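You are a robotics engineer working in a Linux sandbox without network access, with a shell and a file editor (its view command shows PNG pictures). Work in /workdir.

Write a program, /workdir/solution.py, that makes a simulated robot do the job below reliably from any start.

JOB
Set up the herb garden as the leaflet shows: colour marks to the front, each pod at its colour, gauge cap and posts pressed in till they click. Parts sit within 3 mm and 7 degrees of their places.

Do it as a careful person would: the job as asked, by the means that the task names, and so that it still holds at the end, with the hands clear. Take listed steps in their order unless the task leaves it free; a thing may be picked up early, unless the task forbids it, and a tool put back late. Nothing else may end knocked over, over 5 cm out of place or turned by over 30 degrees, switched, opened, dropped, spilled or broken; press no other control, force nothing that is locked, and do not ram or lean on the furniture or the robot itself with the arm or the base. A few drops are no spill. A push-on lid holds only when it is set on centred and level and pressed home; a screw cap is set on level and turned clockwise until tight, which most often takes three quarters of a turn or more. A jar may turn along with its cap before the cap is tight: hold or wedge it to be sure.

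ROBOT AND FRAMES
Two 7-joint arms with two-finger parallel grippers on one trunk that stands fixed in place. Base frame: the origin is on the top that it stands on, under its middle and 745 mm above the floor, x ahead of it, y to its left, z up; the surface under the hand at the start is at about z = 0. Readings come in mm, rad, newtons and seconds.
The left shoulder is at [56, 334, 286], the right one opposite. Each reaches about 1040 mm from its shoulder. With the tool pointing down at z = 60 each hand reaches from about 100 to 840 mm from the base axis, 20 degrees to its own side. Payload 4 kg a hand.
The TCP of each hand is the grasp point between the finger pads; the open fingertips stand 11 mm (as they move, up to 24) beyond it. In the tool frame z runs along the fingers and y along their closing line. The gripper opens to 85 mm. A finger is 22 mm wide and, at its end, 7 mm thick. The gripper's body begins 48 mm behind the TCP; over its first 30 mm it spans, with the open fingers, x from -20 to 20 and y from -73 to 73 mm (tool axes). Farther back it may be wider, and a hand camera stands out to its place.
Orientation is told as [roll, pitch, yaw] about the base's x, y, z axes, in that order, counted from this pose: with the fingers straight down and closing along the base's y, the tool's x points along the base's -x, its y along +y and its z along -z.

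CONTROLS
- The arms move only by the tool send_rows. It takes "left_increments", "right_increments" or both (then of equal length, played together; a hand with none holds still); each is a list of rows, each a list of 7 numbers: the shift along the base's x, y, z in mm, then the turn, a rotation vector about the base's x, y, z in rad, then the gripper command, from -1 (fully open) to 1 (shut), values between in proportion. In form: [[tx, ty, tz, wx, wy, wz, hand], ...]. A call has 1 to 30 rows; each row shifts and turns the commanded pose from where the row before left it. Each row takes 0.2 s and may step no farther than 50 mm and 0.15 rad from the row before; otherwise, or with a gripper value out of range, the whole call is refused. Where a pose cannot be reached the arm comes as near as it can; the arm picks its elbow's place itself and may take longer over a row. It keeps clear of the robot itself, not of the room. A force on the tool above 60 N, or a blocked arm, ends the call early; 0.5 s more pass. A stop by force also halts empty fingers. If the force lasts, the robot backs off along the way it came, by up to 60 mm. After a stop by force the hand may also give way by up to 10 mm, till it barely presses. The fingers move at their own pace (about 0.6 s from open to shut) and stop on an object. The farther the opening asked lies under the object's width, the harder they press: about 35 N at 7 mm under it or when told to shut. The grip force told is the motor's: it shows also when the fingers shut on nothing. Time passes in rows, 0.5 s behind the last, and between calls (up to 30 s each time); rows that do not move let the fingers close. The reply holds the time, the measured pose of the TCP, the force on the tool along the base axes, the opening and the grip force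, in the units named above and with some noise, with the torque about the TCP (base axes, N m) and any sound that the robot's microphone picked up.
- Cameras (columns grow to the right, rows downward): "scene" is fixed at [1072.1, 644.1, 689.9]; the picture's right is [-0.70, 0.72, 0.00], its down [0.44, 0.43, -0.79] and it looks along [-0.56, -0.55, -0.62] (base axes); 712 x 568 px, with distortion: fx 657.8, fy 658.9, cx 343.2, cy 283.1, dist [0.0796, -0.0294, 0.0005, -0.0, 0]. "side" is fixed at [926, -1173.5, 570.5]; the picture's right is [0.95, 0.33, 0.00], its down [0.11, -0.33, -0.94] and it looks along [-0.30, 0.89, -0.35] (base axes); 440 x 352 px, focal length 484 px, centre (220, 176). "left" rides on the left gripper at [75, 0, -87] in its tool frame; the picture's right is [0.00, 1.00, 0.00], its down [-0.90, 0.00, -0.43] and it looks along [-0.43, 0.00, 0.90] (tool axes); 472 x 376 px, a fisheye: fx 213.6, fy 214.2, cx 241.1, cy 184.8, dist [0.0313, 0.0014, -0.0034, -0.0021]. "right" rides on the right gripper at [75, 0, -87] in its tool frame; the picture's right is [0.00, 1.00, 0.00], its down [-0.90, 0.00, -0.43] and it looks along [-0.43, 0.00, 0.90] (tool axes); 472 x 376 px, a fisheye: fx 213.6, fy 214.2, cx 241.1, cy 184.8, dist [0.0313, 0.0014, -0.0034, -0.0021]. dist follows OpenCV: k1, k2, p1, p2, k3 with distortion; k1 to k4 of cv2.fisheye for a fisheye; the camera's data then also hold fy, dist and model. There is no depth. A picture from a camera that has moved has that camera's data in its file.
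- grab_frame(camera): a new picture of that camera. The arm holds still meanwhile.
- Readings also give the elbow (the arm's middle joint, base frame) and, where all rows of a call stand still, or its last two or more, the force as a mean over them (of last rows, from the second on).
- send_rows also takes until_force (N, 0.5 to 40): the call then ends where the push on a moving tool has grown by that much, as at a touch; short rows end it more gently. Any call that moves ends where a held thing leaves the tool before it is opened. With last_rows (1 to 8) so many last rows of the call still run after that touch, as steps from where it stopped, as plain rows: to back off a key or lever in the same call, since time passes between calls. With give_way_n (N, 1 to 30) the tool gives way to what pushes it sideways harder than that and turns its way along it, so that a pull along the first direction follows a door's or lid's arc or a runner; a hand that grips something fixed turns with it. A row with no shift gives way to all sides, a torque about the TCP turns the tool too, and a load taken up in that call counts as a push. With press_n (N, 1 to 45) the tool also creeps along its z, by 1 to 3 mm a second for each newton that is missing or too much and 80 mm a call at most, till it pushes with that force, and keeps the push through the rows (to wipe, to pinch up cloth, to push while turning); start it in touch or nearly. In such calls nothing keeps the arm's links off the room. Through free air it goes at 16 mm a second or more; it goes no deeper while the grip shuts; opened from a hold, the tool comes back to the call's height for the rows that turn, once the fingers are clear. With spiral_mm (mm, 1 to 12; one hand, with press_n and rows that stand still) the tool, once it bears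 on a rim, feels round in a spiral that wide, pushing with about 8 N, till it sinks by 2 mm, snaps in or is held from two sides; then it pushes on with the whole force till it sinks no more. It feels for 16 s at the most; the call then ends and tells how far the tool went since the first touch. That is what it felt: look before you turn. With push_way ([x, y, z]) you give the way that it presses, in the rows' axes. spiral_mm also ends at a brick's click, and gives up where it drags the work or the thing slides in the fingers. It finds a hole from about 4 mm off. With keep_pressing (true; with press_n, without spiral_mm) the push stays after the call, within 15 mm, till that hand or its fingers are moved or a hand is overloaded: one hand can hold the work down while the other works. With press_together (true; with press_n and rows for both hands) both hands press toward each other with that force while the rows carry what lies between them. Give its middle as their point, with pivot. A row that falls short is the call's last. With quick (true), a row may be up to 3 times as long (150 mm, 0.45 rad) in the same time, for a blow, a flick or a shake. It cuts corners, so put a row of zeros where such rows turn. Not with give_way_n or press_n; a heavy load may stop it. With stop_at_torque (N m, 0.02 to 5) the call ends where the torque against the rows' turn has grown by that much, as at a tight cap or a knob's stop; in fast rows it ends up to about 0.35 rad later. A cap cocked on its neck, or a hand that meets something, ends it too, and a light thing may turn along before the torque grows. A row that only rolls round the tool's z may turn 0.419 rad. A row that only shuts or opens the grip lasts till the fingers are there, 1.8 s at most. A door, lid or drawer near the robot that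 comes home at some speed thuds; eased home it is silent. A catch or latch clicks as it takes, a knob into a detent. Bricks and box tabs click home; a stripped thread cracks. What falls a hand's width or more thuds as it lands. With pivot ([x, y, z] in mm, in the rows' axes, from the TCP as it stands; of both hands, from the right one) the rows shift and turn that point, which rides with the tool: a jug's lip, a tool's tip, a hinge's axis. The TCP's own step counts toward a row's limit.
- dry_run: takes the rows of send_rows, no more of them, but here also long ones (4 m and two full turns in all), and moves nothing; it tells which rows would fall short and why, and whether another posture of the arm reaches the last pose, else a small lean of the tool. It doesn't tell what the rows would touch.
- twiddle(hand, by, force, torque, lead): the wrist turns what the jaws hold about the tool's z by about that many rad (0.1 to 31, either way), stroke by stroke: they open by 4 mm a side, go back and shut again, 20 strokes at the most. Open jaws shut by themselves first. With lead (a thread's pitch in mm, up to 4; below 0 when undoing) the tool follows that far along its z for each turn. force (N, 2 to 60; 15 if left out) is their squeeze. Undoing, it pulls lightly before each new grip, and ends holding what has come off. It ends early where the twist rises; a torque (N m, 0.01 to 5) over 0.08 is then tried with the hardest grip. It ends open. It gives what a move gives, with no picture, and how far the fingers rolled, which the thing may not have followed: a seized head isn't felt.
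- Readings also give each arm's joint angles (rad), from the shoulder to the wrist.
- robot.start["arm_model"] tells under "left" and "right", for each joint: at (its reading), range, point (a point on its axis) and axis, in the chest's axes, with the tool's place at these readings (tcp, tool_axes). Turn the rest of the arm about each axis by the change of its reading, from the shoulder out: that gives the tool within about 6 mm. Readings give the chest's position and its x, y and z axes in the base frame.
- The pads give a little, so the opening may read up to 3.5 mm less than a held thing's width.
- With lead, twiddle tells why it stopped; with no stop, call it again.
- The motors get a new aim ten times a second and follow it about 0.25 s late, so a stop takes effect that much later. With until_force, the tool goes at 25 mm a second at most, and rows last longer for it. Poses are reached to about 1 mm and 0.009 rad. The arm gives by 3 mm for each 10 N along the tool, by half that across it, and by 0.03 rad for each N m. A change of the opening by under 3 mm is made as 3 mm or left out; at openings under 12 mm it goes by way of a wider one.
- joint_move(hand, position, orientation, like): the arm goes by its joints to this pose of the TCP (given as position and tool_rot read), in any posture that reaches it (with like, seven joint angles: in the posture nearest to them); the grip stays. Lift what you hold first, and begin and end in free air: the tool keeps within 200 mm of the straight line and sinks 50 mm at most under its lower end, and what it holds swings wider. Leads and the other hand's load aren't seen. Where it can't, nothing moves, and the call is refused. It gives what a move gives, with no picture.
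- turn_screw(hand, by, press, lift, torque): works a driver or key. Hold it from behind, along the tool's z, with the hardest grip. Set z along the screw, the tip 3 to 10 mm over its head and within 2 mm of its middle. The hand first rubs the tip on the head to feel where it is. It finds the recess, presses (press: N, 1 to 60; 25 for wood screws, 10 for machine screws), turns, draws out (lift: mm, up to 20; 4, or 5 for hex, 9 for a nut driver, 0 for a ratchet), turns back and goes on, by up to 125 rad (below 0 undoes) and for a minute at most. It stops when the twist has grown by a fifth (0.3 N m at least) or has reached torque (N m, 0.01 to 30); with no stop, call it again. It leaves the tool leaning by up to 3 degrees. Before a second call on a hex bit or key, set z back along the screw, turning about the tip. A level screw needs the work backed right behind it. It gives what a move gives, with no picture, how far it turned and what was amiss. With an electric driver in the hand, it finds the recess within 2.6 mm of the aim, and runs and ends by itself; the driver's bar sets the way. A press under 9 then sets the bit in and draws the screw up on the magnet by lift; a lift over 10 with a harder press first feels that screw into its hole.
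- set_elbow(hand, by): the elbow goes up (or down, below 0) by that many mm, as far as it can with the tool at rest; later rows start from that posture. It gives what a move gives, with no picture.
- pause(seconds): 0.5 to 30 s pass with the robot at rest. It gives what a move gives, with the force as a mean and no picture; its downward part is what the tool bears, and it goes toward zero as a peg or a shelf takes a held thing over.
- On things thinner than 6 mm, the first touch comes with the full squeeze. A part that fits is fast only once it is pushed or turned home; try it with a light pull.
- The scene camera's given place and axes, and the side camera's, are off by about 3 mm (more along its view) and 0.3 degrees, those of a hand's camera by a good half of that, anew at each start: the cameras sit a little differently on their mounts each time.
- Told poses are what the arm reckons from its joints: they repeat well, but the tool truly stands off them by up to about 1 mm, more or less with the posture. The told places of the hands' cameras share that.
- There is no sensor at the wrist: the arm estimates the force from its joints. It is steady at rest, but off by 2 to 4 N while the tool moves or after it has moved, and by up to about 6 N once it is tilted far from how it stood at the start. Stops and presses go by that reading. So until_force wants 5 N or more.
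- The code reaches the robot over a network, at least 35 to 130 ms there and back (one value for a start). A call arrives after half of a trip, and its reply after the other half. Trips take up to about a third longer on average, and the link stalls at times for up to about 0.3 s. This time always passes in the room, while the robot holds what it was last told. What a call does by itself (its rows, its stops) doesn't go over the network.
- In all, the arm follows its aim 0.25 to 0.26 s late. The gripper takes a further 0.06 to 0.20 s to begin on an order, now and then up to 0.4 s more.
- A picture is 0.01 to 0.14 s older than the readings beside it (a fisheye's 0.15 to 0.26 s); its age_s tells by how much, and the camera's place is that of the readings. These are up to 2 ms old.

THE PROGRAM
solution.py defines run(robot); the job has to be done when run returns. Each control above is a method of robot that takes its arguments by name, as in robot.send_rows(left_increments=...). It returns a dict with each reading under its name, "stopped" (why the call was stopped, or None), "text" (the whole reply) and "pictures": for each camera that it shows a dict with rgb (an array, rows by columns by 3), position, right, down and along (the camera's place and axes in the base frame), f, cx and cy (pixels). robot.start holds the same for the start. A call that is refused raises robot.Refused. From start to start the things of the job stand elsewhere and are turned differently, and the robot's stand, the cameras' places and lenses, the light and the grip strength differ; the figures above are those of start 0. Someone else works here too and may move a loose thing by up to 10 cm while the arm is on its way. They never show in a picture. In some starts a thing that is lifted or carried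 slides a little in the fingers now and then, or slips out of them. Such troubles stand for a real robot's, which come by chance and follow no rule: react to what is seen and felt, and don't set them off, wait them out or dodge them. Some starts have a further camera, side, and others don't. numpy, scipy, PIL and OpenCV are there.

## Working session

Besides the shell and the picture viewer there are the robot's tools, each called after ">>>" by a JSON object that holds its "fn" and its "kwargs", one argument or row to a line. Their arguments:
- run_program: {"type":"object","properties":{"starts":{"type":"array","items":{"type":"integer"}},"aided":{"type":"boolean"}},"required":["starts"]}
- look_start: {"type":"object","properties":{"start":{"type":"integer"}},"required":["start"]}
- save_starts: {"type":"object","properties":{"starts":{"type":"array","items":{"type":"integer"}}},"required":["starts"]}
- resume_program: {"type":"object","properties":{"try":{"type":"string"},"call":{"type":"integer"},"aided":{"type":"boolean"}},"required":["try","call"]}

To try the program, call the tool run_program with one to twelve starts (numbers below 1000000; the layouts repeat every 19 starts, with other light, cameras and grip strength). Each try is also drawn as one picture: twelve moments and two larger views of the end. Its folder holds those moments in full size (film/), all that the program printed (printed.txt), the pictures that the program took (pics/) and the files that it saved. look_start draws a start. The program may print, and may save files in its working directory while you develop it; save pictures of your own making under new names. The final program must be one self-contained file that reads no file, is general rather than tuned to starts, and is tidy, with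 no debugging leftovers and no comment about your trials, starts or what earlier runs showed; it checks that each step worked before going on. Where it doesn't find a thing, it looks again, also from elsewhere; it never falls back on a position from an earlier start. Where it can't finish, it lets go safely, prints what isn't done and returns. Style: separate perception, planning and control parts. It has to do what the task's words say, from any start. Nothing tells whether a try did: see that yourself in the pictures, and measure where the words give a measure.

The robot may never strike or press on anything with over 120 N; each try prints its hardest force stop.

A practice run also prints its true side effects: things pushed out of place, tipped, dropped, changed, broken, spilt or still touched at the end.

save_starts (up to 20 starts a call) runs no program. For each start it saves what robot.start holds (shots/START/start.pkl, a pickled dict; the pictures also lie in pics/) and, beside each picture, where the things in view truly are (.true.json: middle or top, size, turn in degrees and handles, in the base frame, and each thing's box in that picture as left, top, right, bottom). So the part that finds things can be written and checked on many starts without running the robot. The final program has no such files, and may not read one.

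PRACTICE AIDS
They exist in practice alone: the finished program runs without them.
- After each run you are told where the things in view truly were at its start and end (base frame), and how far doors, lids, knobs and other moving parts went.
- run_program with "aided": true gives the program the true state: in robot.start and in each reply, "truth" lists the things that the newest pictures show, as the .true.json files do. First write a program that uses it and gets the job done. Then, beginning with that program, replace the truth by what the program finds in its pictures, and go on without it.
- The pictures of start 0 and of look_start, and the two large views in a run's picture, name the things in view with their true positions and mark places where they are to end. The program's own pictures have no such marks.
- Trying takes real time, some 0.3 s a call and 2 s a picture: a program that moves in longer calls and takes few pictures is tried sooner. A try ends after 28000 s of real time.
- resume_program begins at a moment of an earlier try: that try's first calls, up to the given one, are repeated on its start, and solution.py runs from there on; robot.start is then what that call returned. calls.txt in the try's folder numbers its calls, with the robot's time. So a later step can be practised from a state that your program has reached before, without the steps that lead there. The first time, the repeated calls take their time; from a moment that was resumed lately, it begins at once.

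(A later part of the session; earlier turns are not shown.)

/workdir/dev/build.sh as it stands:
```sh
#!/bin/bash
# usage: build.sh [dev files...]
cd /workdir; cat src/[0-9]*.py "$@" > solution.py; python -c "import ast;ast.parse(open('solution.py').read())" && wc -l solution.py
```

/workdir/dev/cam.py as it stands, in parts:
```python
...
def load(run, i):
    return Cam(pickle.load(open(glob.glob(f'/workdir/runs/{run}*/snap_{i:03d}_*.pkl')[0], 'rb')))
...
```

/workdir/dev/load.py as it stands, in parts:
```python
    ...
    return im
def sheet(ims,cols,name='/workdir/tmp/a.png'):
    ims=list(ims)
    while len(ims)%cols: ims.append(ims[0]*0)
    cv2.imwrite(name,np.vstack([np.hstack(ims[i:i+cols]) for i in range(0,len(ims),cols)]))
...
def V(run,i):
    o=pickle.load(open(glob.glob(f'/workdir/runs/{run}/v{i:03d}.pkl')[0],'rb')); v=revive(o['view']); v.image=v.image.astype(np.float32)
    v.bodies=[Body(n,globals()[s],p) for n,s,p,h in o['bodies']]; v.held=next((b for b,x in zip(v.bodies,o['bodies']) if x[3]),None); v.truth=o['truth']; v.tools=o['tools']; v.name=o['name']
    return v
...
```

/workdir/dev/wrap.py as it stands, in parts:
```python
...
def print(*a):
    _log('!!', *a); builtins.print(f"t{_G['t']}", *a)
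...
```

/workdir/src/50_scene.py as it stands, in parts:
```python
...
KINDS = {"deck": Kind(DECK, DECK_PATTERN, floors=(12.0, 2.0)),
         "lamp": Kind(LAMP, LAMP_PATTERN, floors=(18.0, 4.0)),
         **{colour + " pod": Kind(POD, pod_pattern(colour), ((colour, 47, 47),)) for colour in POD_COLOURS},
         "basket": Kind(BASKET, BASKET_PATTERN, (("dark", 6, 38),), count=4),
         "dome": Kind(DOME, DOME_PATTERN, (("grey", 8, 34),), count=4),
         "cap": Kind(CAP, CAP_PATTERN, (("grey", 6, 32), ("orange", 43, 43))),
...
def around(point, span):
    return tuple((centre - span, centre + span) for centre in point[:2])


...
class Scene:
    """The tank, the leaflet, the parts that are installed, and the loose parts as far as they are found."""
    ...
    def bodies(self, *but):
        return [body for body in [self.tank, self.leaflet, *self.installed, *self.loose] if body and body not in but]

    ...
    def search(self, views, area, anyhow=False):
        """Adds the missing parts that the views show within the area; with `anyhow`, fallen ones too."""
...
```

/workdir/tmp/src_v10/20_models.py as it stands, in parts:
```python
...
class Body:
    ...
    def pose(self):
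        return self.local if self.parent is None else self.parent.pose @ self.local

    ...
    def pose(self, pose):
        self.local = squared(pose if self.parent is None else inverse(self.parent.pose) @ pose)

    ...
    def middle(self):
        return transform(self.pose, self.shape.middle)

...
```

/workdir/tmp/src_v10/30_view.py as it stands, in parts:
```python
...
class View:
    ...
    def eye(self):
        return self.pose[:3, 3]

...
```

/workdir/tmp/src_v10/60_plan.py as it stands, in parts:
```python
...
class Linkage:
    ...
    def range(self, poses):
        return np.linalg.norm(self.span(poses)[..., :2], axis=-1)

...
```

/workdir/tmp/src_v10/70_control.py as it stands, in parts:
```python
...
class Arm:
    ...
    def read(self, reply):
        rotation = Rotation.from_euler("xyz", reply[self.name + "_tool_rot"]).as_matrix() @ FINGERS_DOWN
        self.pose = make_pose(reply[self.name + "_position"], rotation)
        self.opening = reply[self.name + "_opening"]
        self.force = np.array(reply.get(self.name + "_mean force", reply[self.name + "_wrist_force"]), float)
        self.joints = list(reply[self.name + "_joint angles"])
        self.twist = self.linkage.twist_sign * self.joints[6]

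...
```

```bash
cd /workdir; cat > tmp/t43.py <<'EOF'
exec(open('dev/load.py').read())
from multiprocessing import Pool
def job(run):
    log=open(f'runs/{run}/log.txt').read().split('\ntank [')[0]
    pics=[(int(a),b) for a,b in re.findall(r'  pic (\d+) (\w+)',log)]
    last=V(run,pics[-1][0]+1)
    groups=[];cur=[]
    for n,c in pics:
        if c in('scene','side'):
            if len(cur)>=4: groups.append(cur[-4:]+[n])
            cur=[]
        else: cur.append(n)
    out=[]
    for g in groups:
        vs=[V(run,n) for n in g]
        # the spot looked at
        hits=[v.eye+v.pose[:3,2]*(-v.eye[2]/v.pose[2,2]) for v in vs[:-1]]
        spot=np.mean([v.eye for v in vs[:-1]],0)*[1,1,0]+[50,0,0]
        for label,use in(('all',vs),('hand',vs[:-1])):
            sc=Scene(); sc.tank=last.bodies[0]; sc.leaflet=last.bodies[1]; sc.loose=list(last.bodies[2:])
            n0=len(sc.loose)
            sc.search(use,around(spot,270))
            out+=[(run,g[0],label,b.name,b.middle.round().tolist()) for b in sc.loose[n0:]]
    return len(groups),out
for k in KINDS.values(): k.count+=1
runs=[r.split('/')[1] for r in sorted(glob.glob('runs/02[25]_*'))]
with Pool(4) as p: R=p.map(job,runs)
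print(sum(r[0] for r in R),'surveys')
for r in R:
    for o in r[1]: print(*o)
EOF
nproc; time python3 tmp/t43.py
```

```text
2
34 surveys
real	6m16.296s
user	10m38.211s
sys	0m1.080s
```

```bash
cd /workdir; dev/build.sh; python3 tmp/lint.py solution.py; cp solution.py tmp/solution_v11.py; rm -rf tmp/src_v11; cp -r src tmp/src_v11; awk 'length>120' solution.py | wc -l
```

```text
2318 solution.py
unused run 2314
2318 lines; >120: 0 max 120
0
```

>>> {"fn": "run_program", "kwargs": {
  "starts": [1012,1013,1014,1015,1016,1017,1018,1019,1020,1021,1022,1023]
}}

```text
start 1012: the program ran to its end; ended at 577 s after 459 calls; force stops 0; side effects: none; picture: runs/026_start1012/film.png
truly, at the start (base frame, mm): herb garden tank middle [551.0, -6.0, 35.0], turned 110.0 degrees; planting deck middle [468.0, -392.0, 24.0], turned -180.0 degrees; level float middle [389.0, 347.0, 51.0], turned 92.0 degrees; pod basket middle [649.0, 283.0, 27.0], turned 92.0 degrees; basil pod middle [517.0, 353.0, 31.0], turned 92.0 degrees; pod dome middle [642.0, 433.0, 26.0], turned 92.0 degrees; pod basket middle [585.0, 280.0, 27.0], turned 92.0 degrees; chive pod middle [645.0, 358.0, 31.0], turned 92.0 degrees; pod dome middle [578.0, 430.0, 26.0], turned 92.0 degrees; pod basket middle [521.0, 278.0, 27.0], turned 92.0 degrees; dill pod middle [454.0, 350.0, 31.0], turned 92.0 degrees; pod dome middle [514.0, 428.0, 26.0], turned 92.0 degrees; pod basket middle [457.0, 275.0, 27.0], turned 92.0 degrees; chilli pod middle [581.0, 355.0, 31.0], turned 92.0 degrees; pod dome middle [450.0, 425.0, 26.0], turned 92.0 degrees; grow lamp middle [495.0, -277.0, 28.0], turned -180.0 degrees
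truly, at the end (base frame, mm): herb garden tank middle [550.0, -7.0, 35.0], turned 109.0 degrees; planting deck middle [550.0, -8.0, 74.0], turned 109.0 degrees; level float middle [550.0, -7.0, 53.0], turned 52.0 degrees; pod basket middle [584.0, -105.0, 61.0], turned 52.0 degrees; basil pod middle [583.0, -106.0, 68.0], turned 52.0 degrees; pod dome middle [565.0, -52.0, 92.0], turned 52.0 degrees; pod basket middle [565.0, -52.0, 61.0], turned 52.0 degrees; chive pod middle [566.0, -52.0, 68.0], turned 52.0 degrees; pod dome middle [584.0, -105.0, 92.0], turned 36.0 degrees; pod basket middle [535.0, 37.0, 61.0], turned 53.0 degrees; dill pod middle [534.0, 37.0, 68.0], turned 37.0 degrees; pod dome middle [535.0, 37.0, 92.0], turned 32.0 degrees; pod basket middle [516.0, 90.0, 61.0], turned 67.0 degrees; chilli pod middle [516.0, 91.0, 68.0], turned 67.0 degrees; pod dome middle [516.0, 90.0, 92.0], turned 67.0 degrees; grow lamp middle [551.0, -7.0, 225.0], turned -71.0 degrees
The herb garden is set up.

start 1013: the program ran to its end; ended at 614 s after 456 calls; force stops 0; side effects: none; picture: runs/026_start1013/film.png
truly, at the start (base frame, mm): herb garden tank middle [499.0, 14.0, 35.0], turned 129.0 degrees; planting deck middle [489.0, -395.0, 24.0], turned -176.0 degrees; level float middle [388.0, 345.0, 51.0], turned 90.0 degrees; pod basket middle [645.0, 270.0, 27.0], turned 90.0 degrees; basil pod middle [517.0, 345.0, 31.0], turned 90.0 degrees; pod dome middle [645.0, 420.0, 26.0], turned 90.0 degrees; pod basket middle [581.0, 270.0, 27.0], turned 90.0 degrees; chive pod middle [645.0, 345.0, 31.0], turned 90.0 degrees; pod dome middle [581.0, 420.0, 26.0], turned 90.0 degrees; pod basket middle [517.0, 270.0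, 27.0], turned 90.0 degrees; dill pod middle [453.0, 345.0, 31.0], turned 90.0 degrees; pod dome middle [517.0, 420.0, 26.0], turned 90.0 degrees; pod basket middle [453.0, 270.0, 27.0], turned 90.0 degrees; chilli pod middle [581.0, 345.0, 31.0], turned 90.0 degrees; pod dome middle [446.0, 411.0, 26.0], turned -22.0 degrees; grow lamp middle [522.0, -253.0, 28.0], turned 15.0 degrees
truly, at the end (base frame, mm): herb garden tank middle [495.0, 15.0, 35.0], turned 129.0 degrees; planting deck middle [495.0, 14.0, 74.0], turned 129.0 degrees; level float middle [496.0, 15.0, 53.0], turned 54.0 degrees; pod basket middle [560.0, -66.0, 61.0], turned 73.0 degrees; basil pod middle [560.0, -67.0, 68.0], turned 87.0 degrees; pod dome middle [466.0, 52.0, 92.0], turned 48.0 degrees; pod basket middle [524.0, -23.0, 61.0], turned 69.0 degrees; chive pod middle [524.0, -24.0, 68.0], turned 54.0 degrees; pod dome middle [524.0, -24.0, 92.0], turned 40.0 degrees; pod basket middle [466.0, 52.0, 61.0], turned 70.0 degrees; dill pod middle [466.0, 52.0, 68.0], turned 54.0 degrees; pod dome middle [560.0, -66.0, 92.0], turned 52.0 degrees; pod basket middle [430.0, 96.0, 61.0], turned 70.0 degrees; chilli pod middle [431.0, 97.0, 68.0], turned 55.0 degrees; pod dome middle [430.0, 96.0, 92.0], turned -16.0 degrees; grow lamp middle [496.0, 14.0, 225.0], turned 129.0 degrees
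The herb garden is set up.

start 1014: the program ran to its end; ended at 593 s after 456 calls; force stops 0; side effects: none; picture: runs/026_start1014/film.png
truly, at the start (base frame, mm): herb garden tank middle [526.0, 151.0, 35.0], turned 13.0 degrees; planting deck middle [491.0, -243.0, 24.0], turned -179.0 degrees; level float middle [385.0, 448.0, 51.0], turned 89.0 degrees; pod basket middle [640.0, 369.0, 27.0], turned 89.0 degrees; basil pod middle [514.0, 446.0, 31.0], turned 89.0 degrees; pod dome middle [643.0, 519.0, 26.0], turned 89.0 degrees; pod basket middle [580.0, 348.0, 27.0], turned -98.0 degrees; chive pod middle [642.0, 444.0, 31.0], turned 89.0 degrees; pod dome middle [579.0, 520.0, 26.0], turned 89.0 degrees; pod basket middle [512.0, 371.0, 27.0], turned 89.0 degrees; dill pod middle [450.0, 447.0, 31.0], turned 89.0 degrees; pod dome middle [515.0, 521.0, 26.0], turned 89.0 degrees; pod basket middle [448.0, 372.0, 27.0], turned 89.0 degrees; chilli pod middle [578.0, 445.0, 31.0], turned 89.0 degrees; pod dome middle [451.0, 522.0, 26.0], turned 89.0 degrees; grow lamp middle [516.0, -128.0, 28.0], turned -179.0 degrees
truly, at the end (base frame, mm): herb garden tank middle [523.0, 154.0, 35.0], turned 13.0 degrees; planting deck middle [524.0, 153.0, 74.0], turned 13.0 degrees; level float middle [523.0, 154.0, 53.0], turned 42.0 degrees; pod basket middle [477.0, 143.0, 61.0], turned 59.0 degrees; basil pod middle [421.0, 131.0, 68.0], turned 56.0 degrees; pod dome middle [422.0, 130.0, 92.0], turned 73.0 degrees; pod basket middle [423.0, 130.0, 61.0], turned -130.0 degrees; chive pod middle [477.0, 144.0, 68.0], turned 73.0 degrees; pod dome middle [477.0, 143.0, 92.0], turned 88.0 degrees; pod basket middle [569.0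, 164.0, 61.0], turned 70.0 degrees; dill pod middle [568.0, 163.0, 68.0], turned 41.0 degrees; pod dome middle [569.0, 164.0, 92.0], turned 89.0 degrees; pod basket middle [625.0, 176.0, 61.0], turned 58.0 degrees; chilli pod middle [625.0, 177.0, 68.0], turned 57.0 degrees; pod dome middle [625.0, 176.0, 92.0], turned 58.0 degrees; grow lamp middle [523.0, 154.0, 225.0], turned -167.0 degrees
The herb garden is set up.

start 1015: the program ran to its end; ended at 597 s after 471 calls; force stops 0; side effects: none; picture: runs/026_start1015/film.png
truly, at the start (base frame, mm): herb garden tank middle [560.0, 64.0, 35.0], turned -83.0 degrees; planting deck middle [502.0, -315.0, 24.0], turned 178.0 degrees; level float middle [388.0, 389.0, 51.0], turned 89.0 degrees; pod basket middle [644.0, 311.0, 27.0], turned 89.0 degrees; basil pod middle [517.0, 388.0, 31.0], turned 89.0 degrees; pod dome middle [646.0, 461.0, 26.0], turned 89.0 degrees; pod basket middle [580.0, 312.0, 27.0], turned 89.0 degrees; chive pod middle [645.0, 386.0, 31.0], turned 89.0 degrees; pod dome middle [582.0, 462.0, 26.0], turned 89.0 degrees; pod basket middle [516.0, 313.0, 27.0], turned 89.0 degrees; dill pod middle [453.0, 389.0, 31.0], turned 89.0 degrees; pod dome middle [518.0, 463.0, 26.0], turned 89.0 degrees; pod basket middle [439.0, 312.0, 27.0], turned -109.0 degrees; chilli pod middle [581.0, 387.0, 31.0], turned 89.0 degrees; pod dome middle [454.0, 464.0, 26.0], turned 89.0 degrees; grow lamp middle [535.0, -202.0, 28.0], turned 178.0 degrees
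truly, at the end (base frame, mm): herb garden tank middle [560.0, 63.0, 35.0], turned -83.0 degrees; planting deck middle [560.0, 63.0, 74.0], turned -83.0 degrees; level float middle [559.0, 64.0, 53.0], turned 52.0 degrees; pod basket middle [546.0, 165.0, 61.0], turned 67.0 degrees; basil pod middle [545.0, 165.0, 68.0], turned 50.0 degrees; pod dome middle [566.0, 17.0, 92.0], turned 51.0 degrees; pod basket middle [553.0, 110.0, 61.0], turned 44.0 degrees; chive pod middle [554.0, 110.0, 68.0], turned 46.0 degrees; pod dome middle [553.0, 110.0, 92.0], turned 19.0 degrees; pod basket middle [566.0, 17.0, 61.0], turned 48.0 degrees; dill pod middle [567.0, 17.0, 68.0], turned 40.0 degrees; pod dome middle [546.0, 165.0, 92.0], turned 38.0 degrees; pod basket middle [573.0, -40.0, 61.0], turned -168.0 degrees; chilli pod middle [573.0, -39.0, 68.0], turned 52.0 degrees; pod dome middle [573.0, -40.0, 92.0], turned 58.0 degrees; grow lamp middle [560.0, 63.0, 225.0], turned -83.0 degrees
The herb garden is set up.

start 1016: the program ran to its end; ended at 629 s after 474 calls; force stops 0; side effects: none; picture: runs/026_start1016/film.png
truly, at the start (base frame, mm): herb garden tank middle [553.0, 65.0, 35.0], turned 23.0 degrees; planting deck middle [510.0, -264.0, 24.0], turned -179.0 degrees; level float middle [393.0, 441.0, 51.0], turned 87.0 degrees; pod basket middle [646.0, 353.0, 27.0], turned 87.0 degrees; basil pod middle [522.0, 434.0, 31.0], turned 87.0 degrees; pod dome middle [654.0, 503.0, 26.0], turned 87.0 degrees; pod basket middle [582.0, 356.0, 27.0], turned 87.0 degrees; chive pod middle [650.0, 428.0, 31.0], turned 87.0 degrees; pod dome middle [590.0, 506.0, 26.0], turned 87.0 degrees; pod basket middle [518.0, 359.0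, 27.0], turned 87.0 degrees; dill pod middle [458.0, 438.0, 31.0], turned 87.0 degrees; pod dome middle [526.0, 509.0, 26.0], turned 87.0 degrees; pod basket middle [454.0, 363.0, 27.0], turned 87.0 degrees; chilli pod middle [586.0, 431.0, 31.0], turned 87.0 degrees; pod dome middle [448.0, 509.0, 26.0], turned 1.0 degrees; grow lamp middle [537.0, -148.0, 28.0], turned -179.0 degrees
truly, at the end (base frame, mm): herb garden tank middle [542.0, 57.0, 35.0], turned 22.0 degrees; planting deck middle [542.0, 57.0, 74.0], turned 22.0 degrees; level float middle [542.0, 57.0, 53.0], turned 34.0 degrees; pod basket middle [446.0, 18.0, 61.0], turned 68.0 degrees; basil pod middle [447.0, 17.0, 68.0], turned 83.0 degrees; pod dome middle [446.0, 18.0, 92.0], turned 87.0 degrees; pod basket middle [498.0, 39.0, 61.0], turned 82.0 degrees; chive pod middle [497.0, 40.0, 68.0], turned 83.0 degrees; pod dome middle [498.0, 39.0, 92.0], turned 101.0 degrees; pod basket middle [584.0, 75.0, 61.0], turned 82.0 degrees; dill pod middle [585.0, 74.0, 68.0], turned 54.0 degrees; pod dome middle [584.0, 75.0, 92.0], turned 56.0 degrees; pod basket middle [638.0, 96.0, 61.0], turned 61.0 degrees; chilli pod middle [639.0, 95.0, 68.0], turned 47.0 degrees; pod dome middle [638.0, 96.0, 92.0], turned -96.0 degrees; grow lamp middle [542.0, 57.0, 225.0], turned -157.0 degrees
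The herb garden is set up.

start 1017: the program ran to its end; ended at 678 s after 528 calls; force stops 0; side effects: none; picture: runs/026_start1017/film.png
truly, at the start (base frame, mm): herb garden tank middle [529.0, 28.0, 35.0], turned -7.0 degrees; planting deck middle [504.0, -347.0, 24.0], turned -174.0 degrees; level float middle [402.0, 353.0, 51.0], turned 93.0 degrees; pod basket middle [663.0, 293.0, 27.0], turned 93.0 degrees; basil pod middle [531.0, 361.0, 31.0], turned 93.0 degrees; pod dome middle [654.0, 443.0, 26.0], turned 93.0 degrees; pod basket middle [599.0, 289.0, 27.0], turned 93.0 degrees; chive pod middle [659.0, 368.0, 31.0], turned 93.0 degrees; pod dome middle [590.0, 439.0, 26.0], turned 93.0 degrees; pod basket middle [535.0, 286.0, 27.0], turned 93.0 degrees; dill pod middle [467.0, 357.0, 31.0], turned 93.0 degrees; pod dome middle [527.0, 435.0, 26.0], turned 93.0 degrees; pod basket middle [471.0, 282.0, 27.0], turned 93.0 degrees; chilli pod middle [595.0, 364.0, 31.0], turned 93.0 degrees; pod dome middle [463.0, 432.0, 26.0], turned 93.0 degrees; grow lamp middle [520.0, -229.0, 28.0], turned -174.0 degrees
truly, at the end (base frame, mm): herb garden tank middle [521.0, 27.0, 35.0], turned -9.0 degrees; planting deck middle [522.0, 27.0, 74.0], turned -9.0 degrees; level float middle [521.0, 27.0, 53.0], turned 54.0 degrees; pod basket middle [419.0, 44.0, 61.0], turned 54.0 degrees; basil pod middle [419.0, 43.0, 68.0], turned 55.0 degrees; pod dome middle [419.0, 44.0, 92.0], turned 54.0 degrees; pod basket middle [475.0, 35.0, 61.0], turned 54.0 degrees; chive pod middle [474.0, 34.0, 68.0], turned 54.0 degrees; pod dome middle [475.0, 35.0, 92.0], turned 54.0 degrees; pod basket middle [567.0, 20.0, 61.0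], turned 82.0 degrees; dill pod middle [566.0, 20.0, 68.0], turned 67.0 degrees; pod dome middle [567.0, 20.0, 92.0], turned 59.0 degrees; pod basket middle [623.0, 11.0, 61.0], turned 115.0 degrees; chilli pod middle [623.0, 10.0, 68.0], turned 50.0 degrees; pod dome middle [623.0, 11.0, 92.0], turned 25.0 degrees; grow lamp middle [522.0, 27.0, 225.0], turned 171.0 degrees
Setback: the deck does not go in.
Setback: the deck is not where it was.
The herb garden is set up.

start 1018: the program ran to its end; ended at 607 s after 478 calls; force stops 0; side effects: none; picture: runs/026_start1018/film.png
truly, at the start (base frame, mm): herb garden tank middle [520.0, -17.0, 35.0], turned -147.0 degrees; planting deck middle [501.0, -366.0, 24.0], turned -178.0 degrees; level float middle [392.0, 327.0, 51.0], turned 93.0 degrees; pod basket middle [653.0, 267.0, 27.0], turned 93.0 degrees; basil pod middle [521.0, 335.0, 31.0], turned 93.0 degrees; pod dome middle [644.0, 417.0, 26.0], turned 93.0 degrees; pod basket middle [589.0, 263.0, 27.0], turned 93.0 degrees; chive pod middle [648.0, 342.0, 31.0], turned 93.0 degrees; pod dome middle [580.0, 413.0, 26.0], turned 93.0 degrees; pod basket middle [525.0, 260.0, 27.0], turned 93.0 degrees; dill pod middle [457.0, 331.0, 31.0], turned 93.0 degrees; pod dome middle [516.0, 410.0, 26.0], turned 93.0 degrees; pod basket middle [461.0, 256.0, 27.0], turned 93.0 degrees; chilli pod middle [584.0, 338.0, 31.0], turned 93.0 degrees; pod dome middle [452.0, 406.0, 26.0], turned 93.0 degrees; grow lamp middle [524.0, -249.0, 28.0], turned -178.0 degrees
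truly, at the end (base frame, mm): herb garden tank middle [520.0, -18.0, 35.0], turned -147.0 degrees; planting deck middle [520.0, -18.0, 74.0], turned -147.0 degrees; level float middle [520.0, -17.0, 53.0], turned 51.0 degrees; pod basket middle [607.0, 40.0, 61.0], turned 63.0 degrees; basil pod middle [608.0, 39.0, 68.0], turned 78.0 degrees; pod dome middle [607.0, 40.0, 92.0], turned 81.0 degrees; pod basket middle [559.0, 8.0, 61.0], turned 96.0 degrees; chive pod middle [559.0, 8.0, 68.0], turned 81.0 degrees; pod dome middle [559.0, 8.0, 92.0], turned 95.0 degrees; pod basket middle [481.0, -43.0, 61.0], turned 51.0 degrees; dill pod middle [481.0, -42.0, 68.0], turned 51.0 degrees; pod dome middle [481.0, -43.0, 92.0], turned 96.0 degrees; pod basket middle [434.0, -75.0, 61.0], turned 66.0 degrees; chilli pod middle [434.0, -74.0, 68.0], turned 51.0 degrees; pod dome middle [434.0, -75.0, 92.0], turned 6.0 degrees; grow lamp middle [521.0, -18.0, 225.0], turned -147.0 degrees
Setback: the basket is not where it was.
The herb garden is set up.

start 1019: the program ran to its end; ended at 649 s after 532 calls; force stops 0; side effects: none; picture: runs/026_start1019/film.png
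truly, at the start (base frame, mm): herb garden tank middle [527.0, -27.0, 35.0], turned 144.0 degrees; planting deck middle [467.0, -398.0, 24.0], turned 178.0 degrees; level float middle [389.0, 323.0, 51.0], turned 94.0 degrees; pod basket middle [650.0, 265.0, 27.0], turned 94.0 degrees; basil pod middle [518.0, 331.0, 31.0], turned 94.0 degrees; pod dome middle [640.0, 414.0, 26.0], turned 94.0 degrees; pod basket middle [587.0, 261.0, 27.0], turned 94.0 degrees; chive pod middle [645.0, 340.0, 31.0], turned 94.0 degrees; pod dome middle [577.0, 410.0, 26.0], turned 94.0 degrees; pod basket middle [523.0, 256.0, 27.0], turned 94.0 degrees; dill pod middle [454.0, 327.0, 31.0], turned 94.0 degrees; pod dome middle [513.0, 406.0, 26.0], turned 94.0 degrees; pod basket middle [459.0, 252.0, 27.0], turned 94.0 degrees; chilli pod middle [582.0, 335.0, 31.0], turned 94.0 degrees; pod dome middle [449.0, 402.0, 26.0], turned 94.0 degrees; grow lamp middle [500.0, -284.0, 28.0], turned 178.0 degrees
truly, at the end (base frame, mm): herb garden tank middle [526.0, -26.0, 35.0], turned 144.0 degrees; planting deck middle [526.0, -25.0, 74.0], turned 144.0 degrees; level float middle [525.0, -26.0, 53.0], turned 58.0 degrees; pod basket middle [611.0, -86.0, 61.0], turned 59.0 degrees; basil pod middle [611.0, -85.0, 68.0], turned 59.0 degrees; pod dome middle [611.0, -86.0, 92.0], turned 43.0 degrees; pod basket middle [564.0, -53.0, 61.0], turned 59.0 degrees; chive pod middle [564.0, -53.0, 68.0], turned 59.0 degrees; pod dome middle [564.0, -53.0, 92.0], turned 43.0 degrees; pod basket middle [488.0, 3.0, 61.0], turned 60.0 degrees; dill pod middle [489.0, 2.0, 68.0], turned 59.0 degrees; pod dome middle [488.0, 3.0, 92.0], turned 43.0 degrees; pod basket middle [442.0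, 37.0, 61.0], turned 84.0 degrees; chilli pod middle [442.0, 37.0, 68.0], turned 54.0 degrees; pod dome middle [443.0, 37.0, 92.0], turned 106.0 degrees; grow lamp middle [526.0, -26.0, 225.0], turned 144.0 degrees
Setback: the cap is not where it was.
The herb garden is set up.

start 1020: the program ran to its end; ended at 606 s after 457 calls; force stops 0; side effects: none; picture: runs/026_start1020/film.png
truly, at the start (base frame, mm): herb garden tank middle [535.0, -106.0, 35.0], turned 84.0 degrees; planting deck middle [483.0, -500.0, 24.0], turned -177.0 degrees; level float middle [388.0, 245.0, 51.0], turned 90.0 degrees; pod basket middle [645.0, 170.0, 27.0], turned 90.0 degrees; basil pod middle [517.0, 245.0, 31.0], turned 90.0 degrees; pod dome middle [645.0, 320.0, 26.0], turned 90.0 degrees; pod basket middle [581.0, 170.0, 27.0], turned 90.0 degrees; chive pod middle [645.0, 245.0, 31.0], turned 90.0 degrees; pod dome middle [581.0, 320.0, 26.0], turned 90.0 degrees; pod basket middle [517.0, 170.0, 27.0], turned 90.0 degrees; dill pod middle [453.0, 245.0, 31.0], turned 90.0 degrees; pod dome middle [517.0, 320.0, 26.0], turned 90.0 degrees; pod basket middle [439.0, 148.0, 27.0], turned 11.0 degrees; chilli pod middle [581.0, 245.0, 31.0], turned 90.0 degrees; pod dome middle [444.0, 301.0, 26.0], turned 102.0 degrees; grow lamp middle [407.0, -392.0, 28.0], turned -3.0 degrees
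truly, at the end (base frame, mm): herb garden tank middle [534.0, -99.0, 35.0], turned 83.0 degrees; planting deck middle [534.0, -98.0, 74.0], turned 83.0 degrees; level float middle [534.0, -100.0, 53.0], turned 69.0 degrees; pod basket middle [521.0, -201.0, 61.0], turned 29.0 degrees; basil pod middle [520.0, -201.0, 68.0], turned 57.0 degrees; pod dome middle [521.0, -201.0, 92.0], turned 37.0 degrees; pod basket middle [528.0, -145.0, 61.0], turned 24.0 degrees; chive pod middle [528.0, -145.0, 68.0], turned 24.0 degrees; pod dome middle [528.0, -145.0, 92.0], turned 24.0 degrees; pod basket middle [539.0, -51.0, 61.0], turned 71.0 degrees; dill pod middle [539.0, -51.0, 68.0], turned 70.0 degrees; pod dome middle [539.0, -51.0, 92.0], turned 7.0 degrees; pod basket middle [546.0, 4.0, 61.0], turned -9.0 degrees; chilli pod middle [545.0, 5.0, 68.0], turned 70.0 degrees; pod dome middle [546.0, 4.0, 92.0], turned 80.0 degrees; grow lamp middle [534.0, -99.0, 225.0], turned 83.0 degrees
The herb garden is set up.

start 1021: the program ran to its end; ended at 585 s after 456 calls; force stops 0; side effects: none; picture: runs/026_start1021/film.png
truly, at the start (base frame, mm): herb garden tank middle [526.0, -20.0, 35.0], turned 12.0 degrees; planting deck middle [482.0, -393.0, 24.0], turned 179.0 degrees; level float middle [400.0, 342.0, 51.0], turned 86.0 degrees; pod basket middle [651.0, 250.0, 27.0], turned 86.0 degrees; basil pod middle [528.0, 333.0, 31.0], turned 86.0 degrees; pod dome middle [661.0, 400.0, 26.0], turned 86.0 degrees; pod basket middle [587.0, 254.0, 27.0], turned 86.0 degrees; chive pod middle [656.0, 325.0, 31.0], turned 86.0 degrees; pod dome middle [597.0, 404.0, 26.0], turned 86.0 degrees; pod basket middle [523.0, 259.0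, 27.0], turned 86.0 degrees; dill pod middle [464.0, 338.0, 31.0], turned 86.0 degrees; pod dome middle [533.0, 408.0, 26.0], turned 86.0 degrees; pod basket middle [452.0, 272.0, 27.0], turned -179.0 degrees; chilli pod middle [592.0, 329.0, 31.0], turned 86.0 degrees; pod dome middle [466.0, 433.0, 26.0], turned -171.0 degrees; grow lamp middle [512.0, -278.0, 28.0], turned 179.0 degrees
truly, at the end (base frame, mm): herb garden tank middle [524.0, -21.0, 35.0], turned 12.0 degrees; planting deck middle [524.0, -21.0, 74.0], turned 12.0 degrees; level float middle [524.0, -20.0, 53.0], turned 53.0 degrees; pod basket middle [570.0, -10.0, 61.0], turned 53.0 degrees; basil pod middle [423.0, -43.0, 68.0], turned 52.0 degrees; pod dome middle [423.0, -42.0, 92.0], turned 69.0 degrees; pod basket middle [479.0, -30.0, 61.0], turned 67.0 degrees; chive pod middle [479.0, -31.0, 68.0], turned 67.0 degrees; pod dome middle [479.0, -30.0, 92.0], turned 84.0 degrees; pod basket middle [423.0, -42.0, 61.0], turned 52.0 degrees; dill pod middle [571.0, -10.0, 68.0], turned 39.0 degrees; pod dome middle [570.0, -10.0, 92.0], turned 83.0 degrees; pod basket middle [626.0, 1.0, 61.0], turned 147.0 degrees; chilli pod middle [625.0, 1.0, 68.0], turned 52.0 degrees; pod dome middle [626.0, 1.0, 92.0], turned 140.0 degrees; grow lamp middle [524.0, -21.0, 225.0], turned -168.0 degrees
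The herb garden is set up.

start 1022: the program ran to its end; ended at 553 s after 452 calls; force stops 0; side effects: none; picture: runs/026_start1022/film.png
truly, at the start (base frame, mm): herb garden tank middle [552.0, 26.0, 35.0], turned 94.0 degrees; planting deck middle [479.0, -385.0, 24.0], turned -179.0 degrees; level float middle [393.0, 339.0, 51.0], turned 91.0 degrees; pod basket middle [651.0, 266.0, 27.0], turned 91.0 degrees; basil pod middle [522.0, 340.0, 31.0], turned 91.0 degrees; pod dome middle [650.0, 416.0, 26.0], turned 91.0 degrees; pod basket middle [587.0, 266.0, 27.0], turned 91.0 degrees; chive pod middle [650.0, 341.0, 31.0], turned 91.0 degrees; pod dome middle [586.0, 416.0, 26.0], turned 91.0 degrees; pod basket middle [523.0, 265.0, 27.0], turned 91.0 degrees; dill pod middle [458.0, 339.0, 31.0], turned 91.0 degrees; pod dome middle [522.0, 415.0, 26.0], turned 91.0 degrees; pod basket middle [459.0, 264.0, 27.0], turned 91.0 degrees; chilli pod middle [586.0, 341.0, 31.0], turned 91.0 degrees; pod dome middle [458.0, 414.0, 26.0], turned 91.0 degrees; grow lamp middle [505.0, -270.0, 28.0], turned -179.0 degrees
truly, at the end (base frame, mm): herb garden tank middle [552.0, 26.0, 35.0], turned 94.0 degrees; planting deck middle [552.0, 25.0, 74.0], turned 94.0 degrees; level float middle [552.0, 25.0, 53.0], turned 64.0 degrees; pod basket middle [558.0, -78.0, 61.0], turned 60.0 degrees; basil pod middle [558.0, -79.0, 68.0], turned 47.0 degrees; pod dome middle [558.0, -78.0, 92.0], turned 35.0 degrees; pod basket middle [554.0, -21.0, 61.0], turned 37.0 degrees; chive pod middle [555.0, -20.0, 68.0], turned 37.0 degrees; pod dome middle [554.0, -21.0, 92.0], turned 14.0 degrees; pod basket middle [549.0, 72.0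, 61.0], turned 36.0 degrees; dill pod middle [550.0, 73.0, 68.0], turned 62.0 degrees; pod dome middle [549.0, 73.0, 92.0], turned 18.0 degrees; pod basket middle [545.0, 130.0, 61.0], turned 64.0 degrees; chilli pod middle [546.0, 130.0, 68.0], turned 65.0 degrees; pod dome middle [545.0, 130.0, 92.0], turned 57.0 degrees; grow lamp middle [552.0, 26.0, 225.0], turned -86.0 degrees
The herb garden is set up.

start 1023: the program ran to its end; ended at 674 s after 533 calls; force stops 0; side effects: none; picture: runs/026_start1023/film.png
truly, at the start (base frame, mm): herb garden tank middle [370.0, -380.0, 35.0], turned 135.0 degrees; planting deck middle [88.0, -629.0, 24.0], turned 134.0 degrees; level float middle [523.0, -25.0, 51.0], turned 47.0 degrees; pod basket middle [660.0, -255.0, 27.0], turned 47.0 degrees; basil pod middle [617.0, -113.0, 31.0], turned 47.0 degrees; pod dome middle [762.0, -146.0, 26.0], turned 47.0 degrees; pod basket middle [613.0, -212.0, 27.0], turned 47.0 degrees; chive pod middle [711.0, -200.0, 31.0], turned 47.0 degrees; pod dome middle [715.0, -102.0, 26.0], turned 47.0 degrees; pod basket middle [578.0, -156.0, 27.0], turned -64.0 degrees; dill pod middle [570.0, -70.0, 31.0], turned 47.0 degrees; pod dome middle [668.0, -58.0, 26.0], turned 47.0 degrees; pod basket middle [519.0, -124.0, 27.0], turned 47.0 degrees; chilli pod middle [664.0, -157.0, 31.0], turned 47.0 degrees; pod dome middle [622.0, -15.0, 26.0], turned 47.0 degrees; grow lamp middle [190.0, -569.0, 28.0], turned 134.0 degrees
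truly, at the end (base frame, mm): herb garden tank middle [370.0, -380.0, 35.0], turned 135.0 degrees; planting deck middle [370.0, -381.0, 74.0], turned 135.0 degrees; level float middle [370.0, -381.0, 53.0], turned 2.0 degrees; pod basket middle [403.0, -414.0, 61.0], turned 5.0 degrees; basil pod middle [444.0, -455.0, 68.0], turned 17.0 degrees; pod dome middle [297.0, -306.0, 92.0], turned 152.0 degrees; pod basket middle [443.0, -454.0, 61.0], turned 18.0 degrees; chive pod middle [402.0, -414.0, 68.0], turned 20.0 degrees; pod dome middle [336.0, -347.0, 92.0], turned 32.0 degrees; pod basket middle [336.0, -347.0, 61.0], turned -125.0 degrees; dill pod middle [337.0, -347.0, 68.0], turned 16.0 degrees; pod dome middle [443.0, -454.0, 92.0], turned 16.0 degrees; pod basket middle [297.0, -306.0, 61.0], turned 17.0 degrees; chilli pod middle [296.0, -305.0, 68.0], turned 62.0 degrees; pod dome middle [403.0, -414.0, 92.0], turned -17.0 degrees; grow lamp middle [370.0, -381.0, 225.0], turned 135.0 degrees
Setback: the right arm has no clear way.
The herb garden is set up.
```

```bash
cd /workdir; python3 - <<'EOF'
import cv2,numpy as np,glob
ims=[]
for s in range(1012,1024):
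    f=sorted(glob.glob(f'runs/026_start{s}/film/*.png'))[-1]
    im=cv2.imread(f); 
    if s==1012: print(im.shape, cv2.imread(f'runs/026_start{s}/film.png').shape)
    im=cv2.resize(im,(480,int(480*im.shape[0]/im.shape[1])),interpolation=cv2.INTER_AREA); cv2.putText(im,str(s),(5,22),0,.7,(0,0,255),2); ims.append(im)
cv2.imwrite('tmp/a.png',np.vstack([np.hstack(ims[i:i+4]) for i in range(0,12,4)]))
EOF
```

```text
(400, 640, 3) (1000, 1280, 3)
```

View /workdir/tmp/a.png

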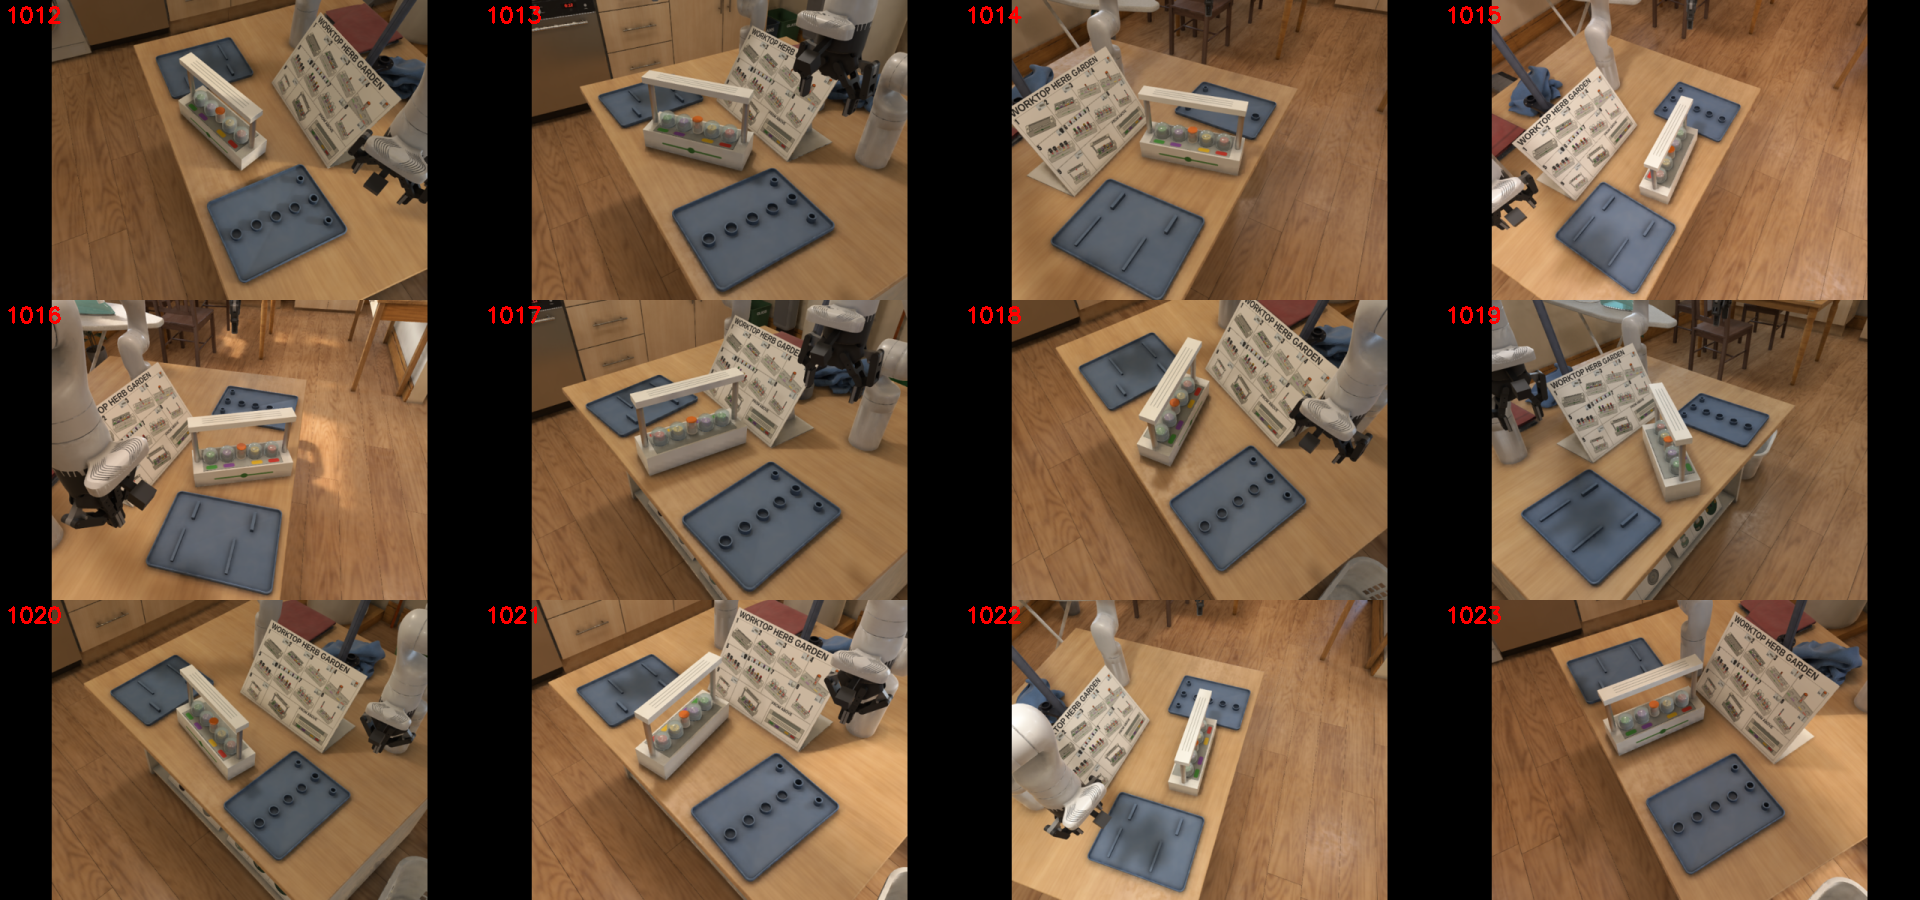

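View /workdir/runs/026_start1017/film.png

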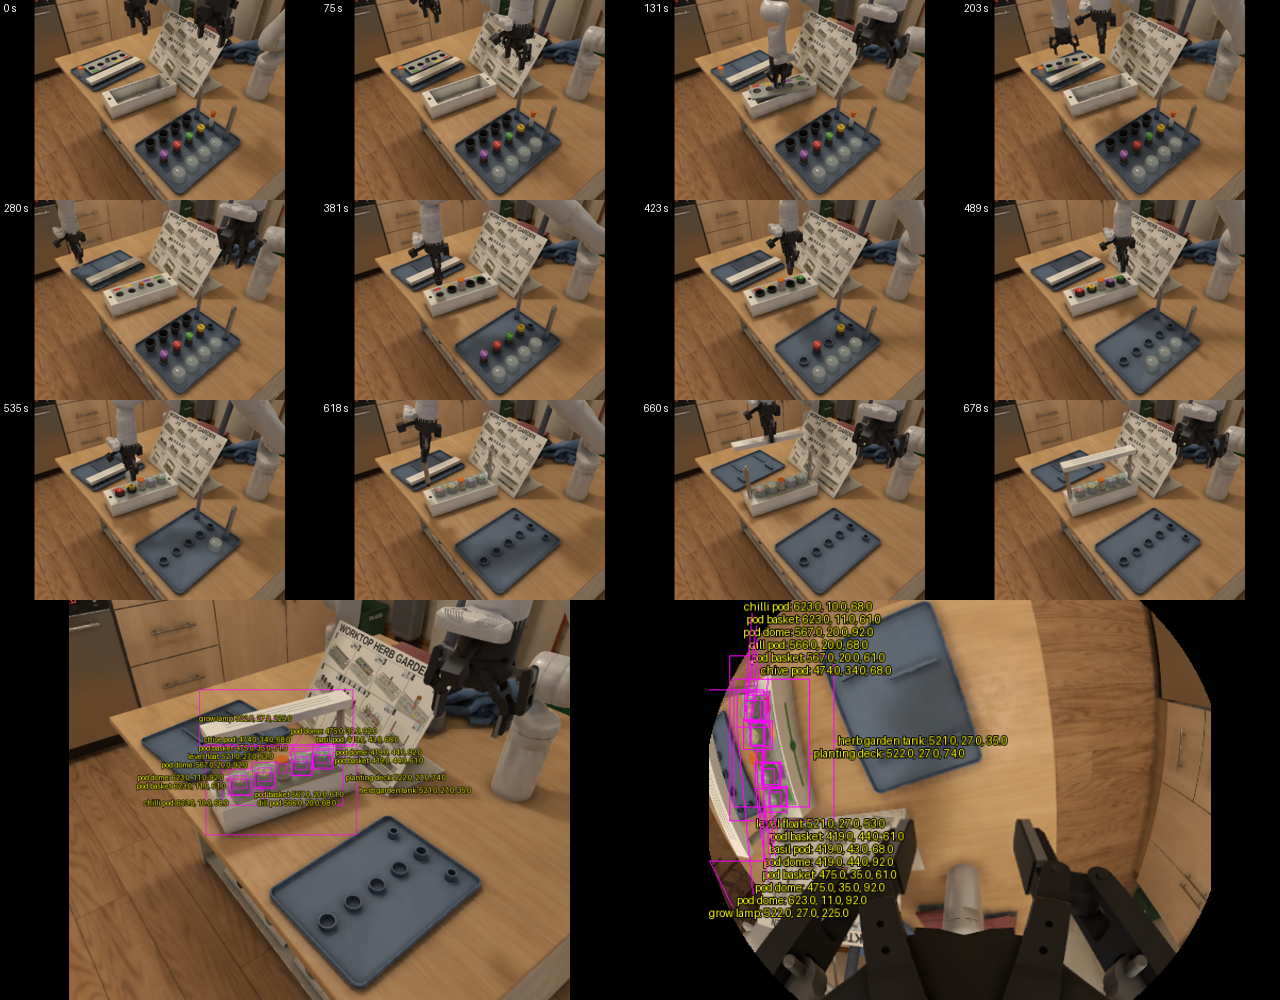

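```bash
cd /workdir; for s in 1017 1019 1023 1018; do echo $s; ls runs/026_start$s/pics | grep png | sed 's/.png//; s/_right/r/; s/_left/l/; s/_scene/S/; s/_side/D/' | head -130 | tr '\n' ' '; echo; done
```

```text
1017
000l 000r 000S 000D 009l 013l 016l 017S 018D 023r 027r 030r 034r 037r 038S 042l 045l 049l 052l 053S 057r 060r 070r 071S 080r 081S 084r 085S 089r 090S 095r 096S 099r 100S 113l 114S 117r 120l 121S 124r 127r 130r 134r 135S 139r 142r 150r 151S 160r 161S 165r 166S 169l 172l 180l 181S 188l 189S 192r 195r 204r 205S 210r 223l 226l 234l 235S 241l 242S 245l 248l 254l 255S 261l 262S 265l 268l 274l 275S 280l 281S 284l 287l 293l 294S 299l 300S 303l 306l 312l 313S 319l 320S 323l 326l 332l 333S 338l 339S 342l 345l 351l 352S 357l 358S 361l 364l 370l 371S 377l 378S 381l 384l 390l 391S 397l 398S 401l 404l 410l 411S 417l 418S 421l 424l 430l 431S 436l 437S 440l 
1019
000l 000r 000S 000D 004r 009r 013r 014S 015D 019r 023r 024S 028l 032l 036l 039l 043l 046l 049l 050S 054r 057r 065r 066S 074r 075S 078l 081l 090l 091S 098l 099S 102r 105r 110r 111S 114r 117r 121r 124r 125S 128r 131r 132S 135l 138l 141l 146l 147S 150l 153l 156l 160l 161S 164l 167l 171l 174l 175S 178r 181r 184r 188r 189S 192r 195r 202r 203S 209r 221l 224l 233l 234S 240l 241S 244l 247l 254l 255S 260l 261S 264l 267l 274l 275S 281l 282S 285l 288l 294l 295S 300l 301S 304l 307l 313l 314S 319l 320S 323l 326l 333l 334S 339l 340S 343l 346l 352l 353S 358l 359S 362l 365l 372l 373S 380l 381S 384l 387l 393l 394S 399l 400S 403l 406l 412l 413S 419l 420S 423l 
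1023
000l 000r 000S 000D 004r 007r 011r 012S 013D 018l 022l 025l 029l 032l 033S 037r 041r 044r 047r 048S 052r 055r 059r 062r 063S 067r 070r 074r 077r 078S 082l 085l 088l 092l 093S 097r 100r 103r 107r 108S 111r 115r 122r 123S 132r 133S 137r 138S 145r 152r 153S 156r 159r 162r 166r 167S 170r 173r 180r 181S 187r 188S 191r 194r 202r 203S 211r 223r 226r 234r 235S 240r 241S 244r 247r 254r 255S 260r 261S 264r 267r 273r 274S 280r 281S 284r 287r 293r 294S 300r 301S 304r 307r 314r 315S 322r 323S 326r 329r 336r 337S 342r 343S 346r 349r 355r 356S 361r 362S 365r 368r 374r 375S 380r 381S 384r 387r 393r 394S 401r 402S 405r 408r 415r 416S 421r 422S 425r 428r 434r 
1018
000l 000r 000S 000D 004r 007r 011r 012S 013D 017r 020r 021S 025l 029l 032l 036l 039l 042l 046l 047S 051r 055r 062r 063S 073r 074S 079r 080S 083l 086l 095l 096S 103l 104S 107r 110r 120r 121S 127r 140l 143l 151l 152S 159l 160S 163l 166l 173l 174S 180l 181S 184l 187r 188S 192l 195l 198l 202l 203S 206l 209l 216l 217S 223l 224S 227l 230l 237l 238S 244l 245S 248l 251l 257l 258S 263l 264S 267l 270l 276l 277S 282l 283S 286l 289l 295l 296S 301l 302S 305l 308l 314l 315S 321l 322S 325l 328l 334l 335S 342l 343S 346l 349l 355l 356S 362l 363S 366l 369l 375l 376S 382l 383S 386l 389l 396l 397S 402l 403S 407l 408S 411l 414l 420l 421S 427l 440l 444l 450l 451S 
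```

```bash
cd /workdir; cat > tmp/m.py <<'EOF'
import cv2,numpy as np,sys
run=sys.argv[1]; ims=[]
for a in sys.argv[2:]:
    if ':' in a: run,a=a.split(':')
    n=a[:3]+{'r':'_right','l':'_left','S':'_scene','D':'_side'}[a[3]]
    im=cv2.imread(f'runs/{run}/pics/{n}.png')
    im=cv2.resize(im,(440,350),interpolation=cv2.INTER_AREA); cv2.putText(im,run[9:]+' '+a,(5,18),0,.6,(0,0,255),2); ims.append(im)
while len(ims)%4: ims.append(ims[0]*0)
cv2.imwrite('tmp/a.png',np.vstack([np.hstack(ims[i:i+4]) for i in range(0,len(ims),4)]))
EOF
python3 tmp/m.py 026_start1017 070r 080r 084r 085S 089r 095r 099r 100S 117r 124r 139r 160r
```

```text
(no output)
```

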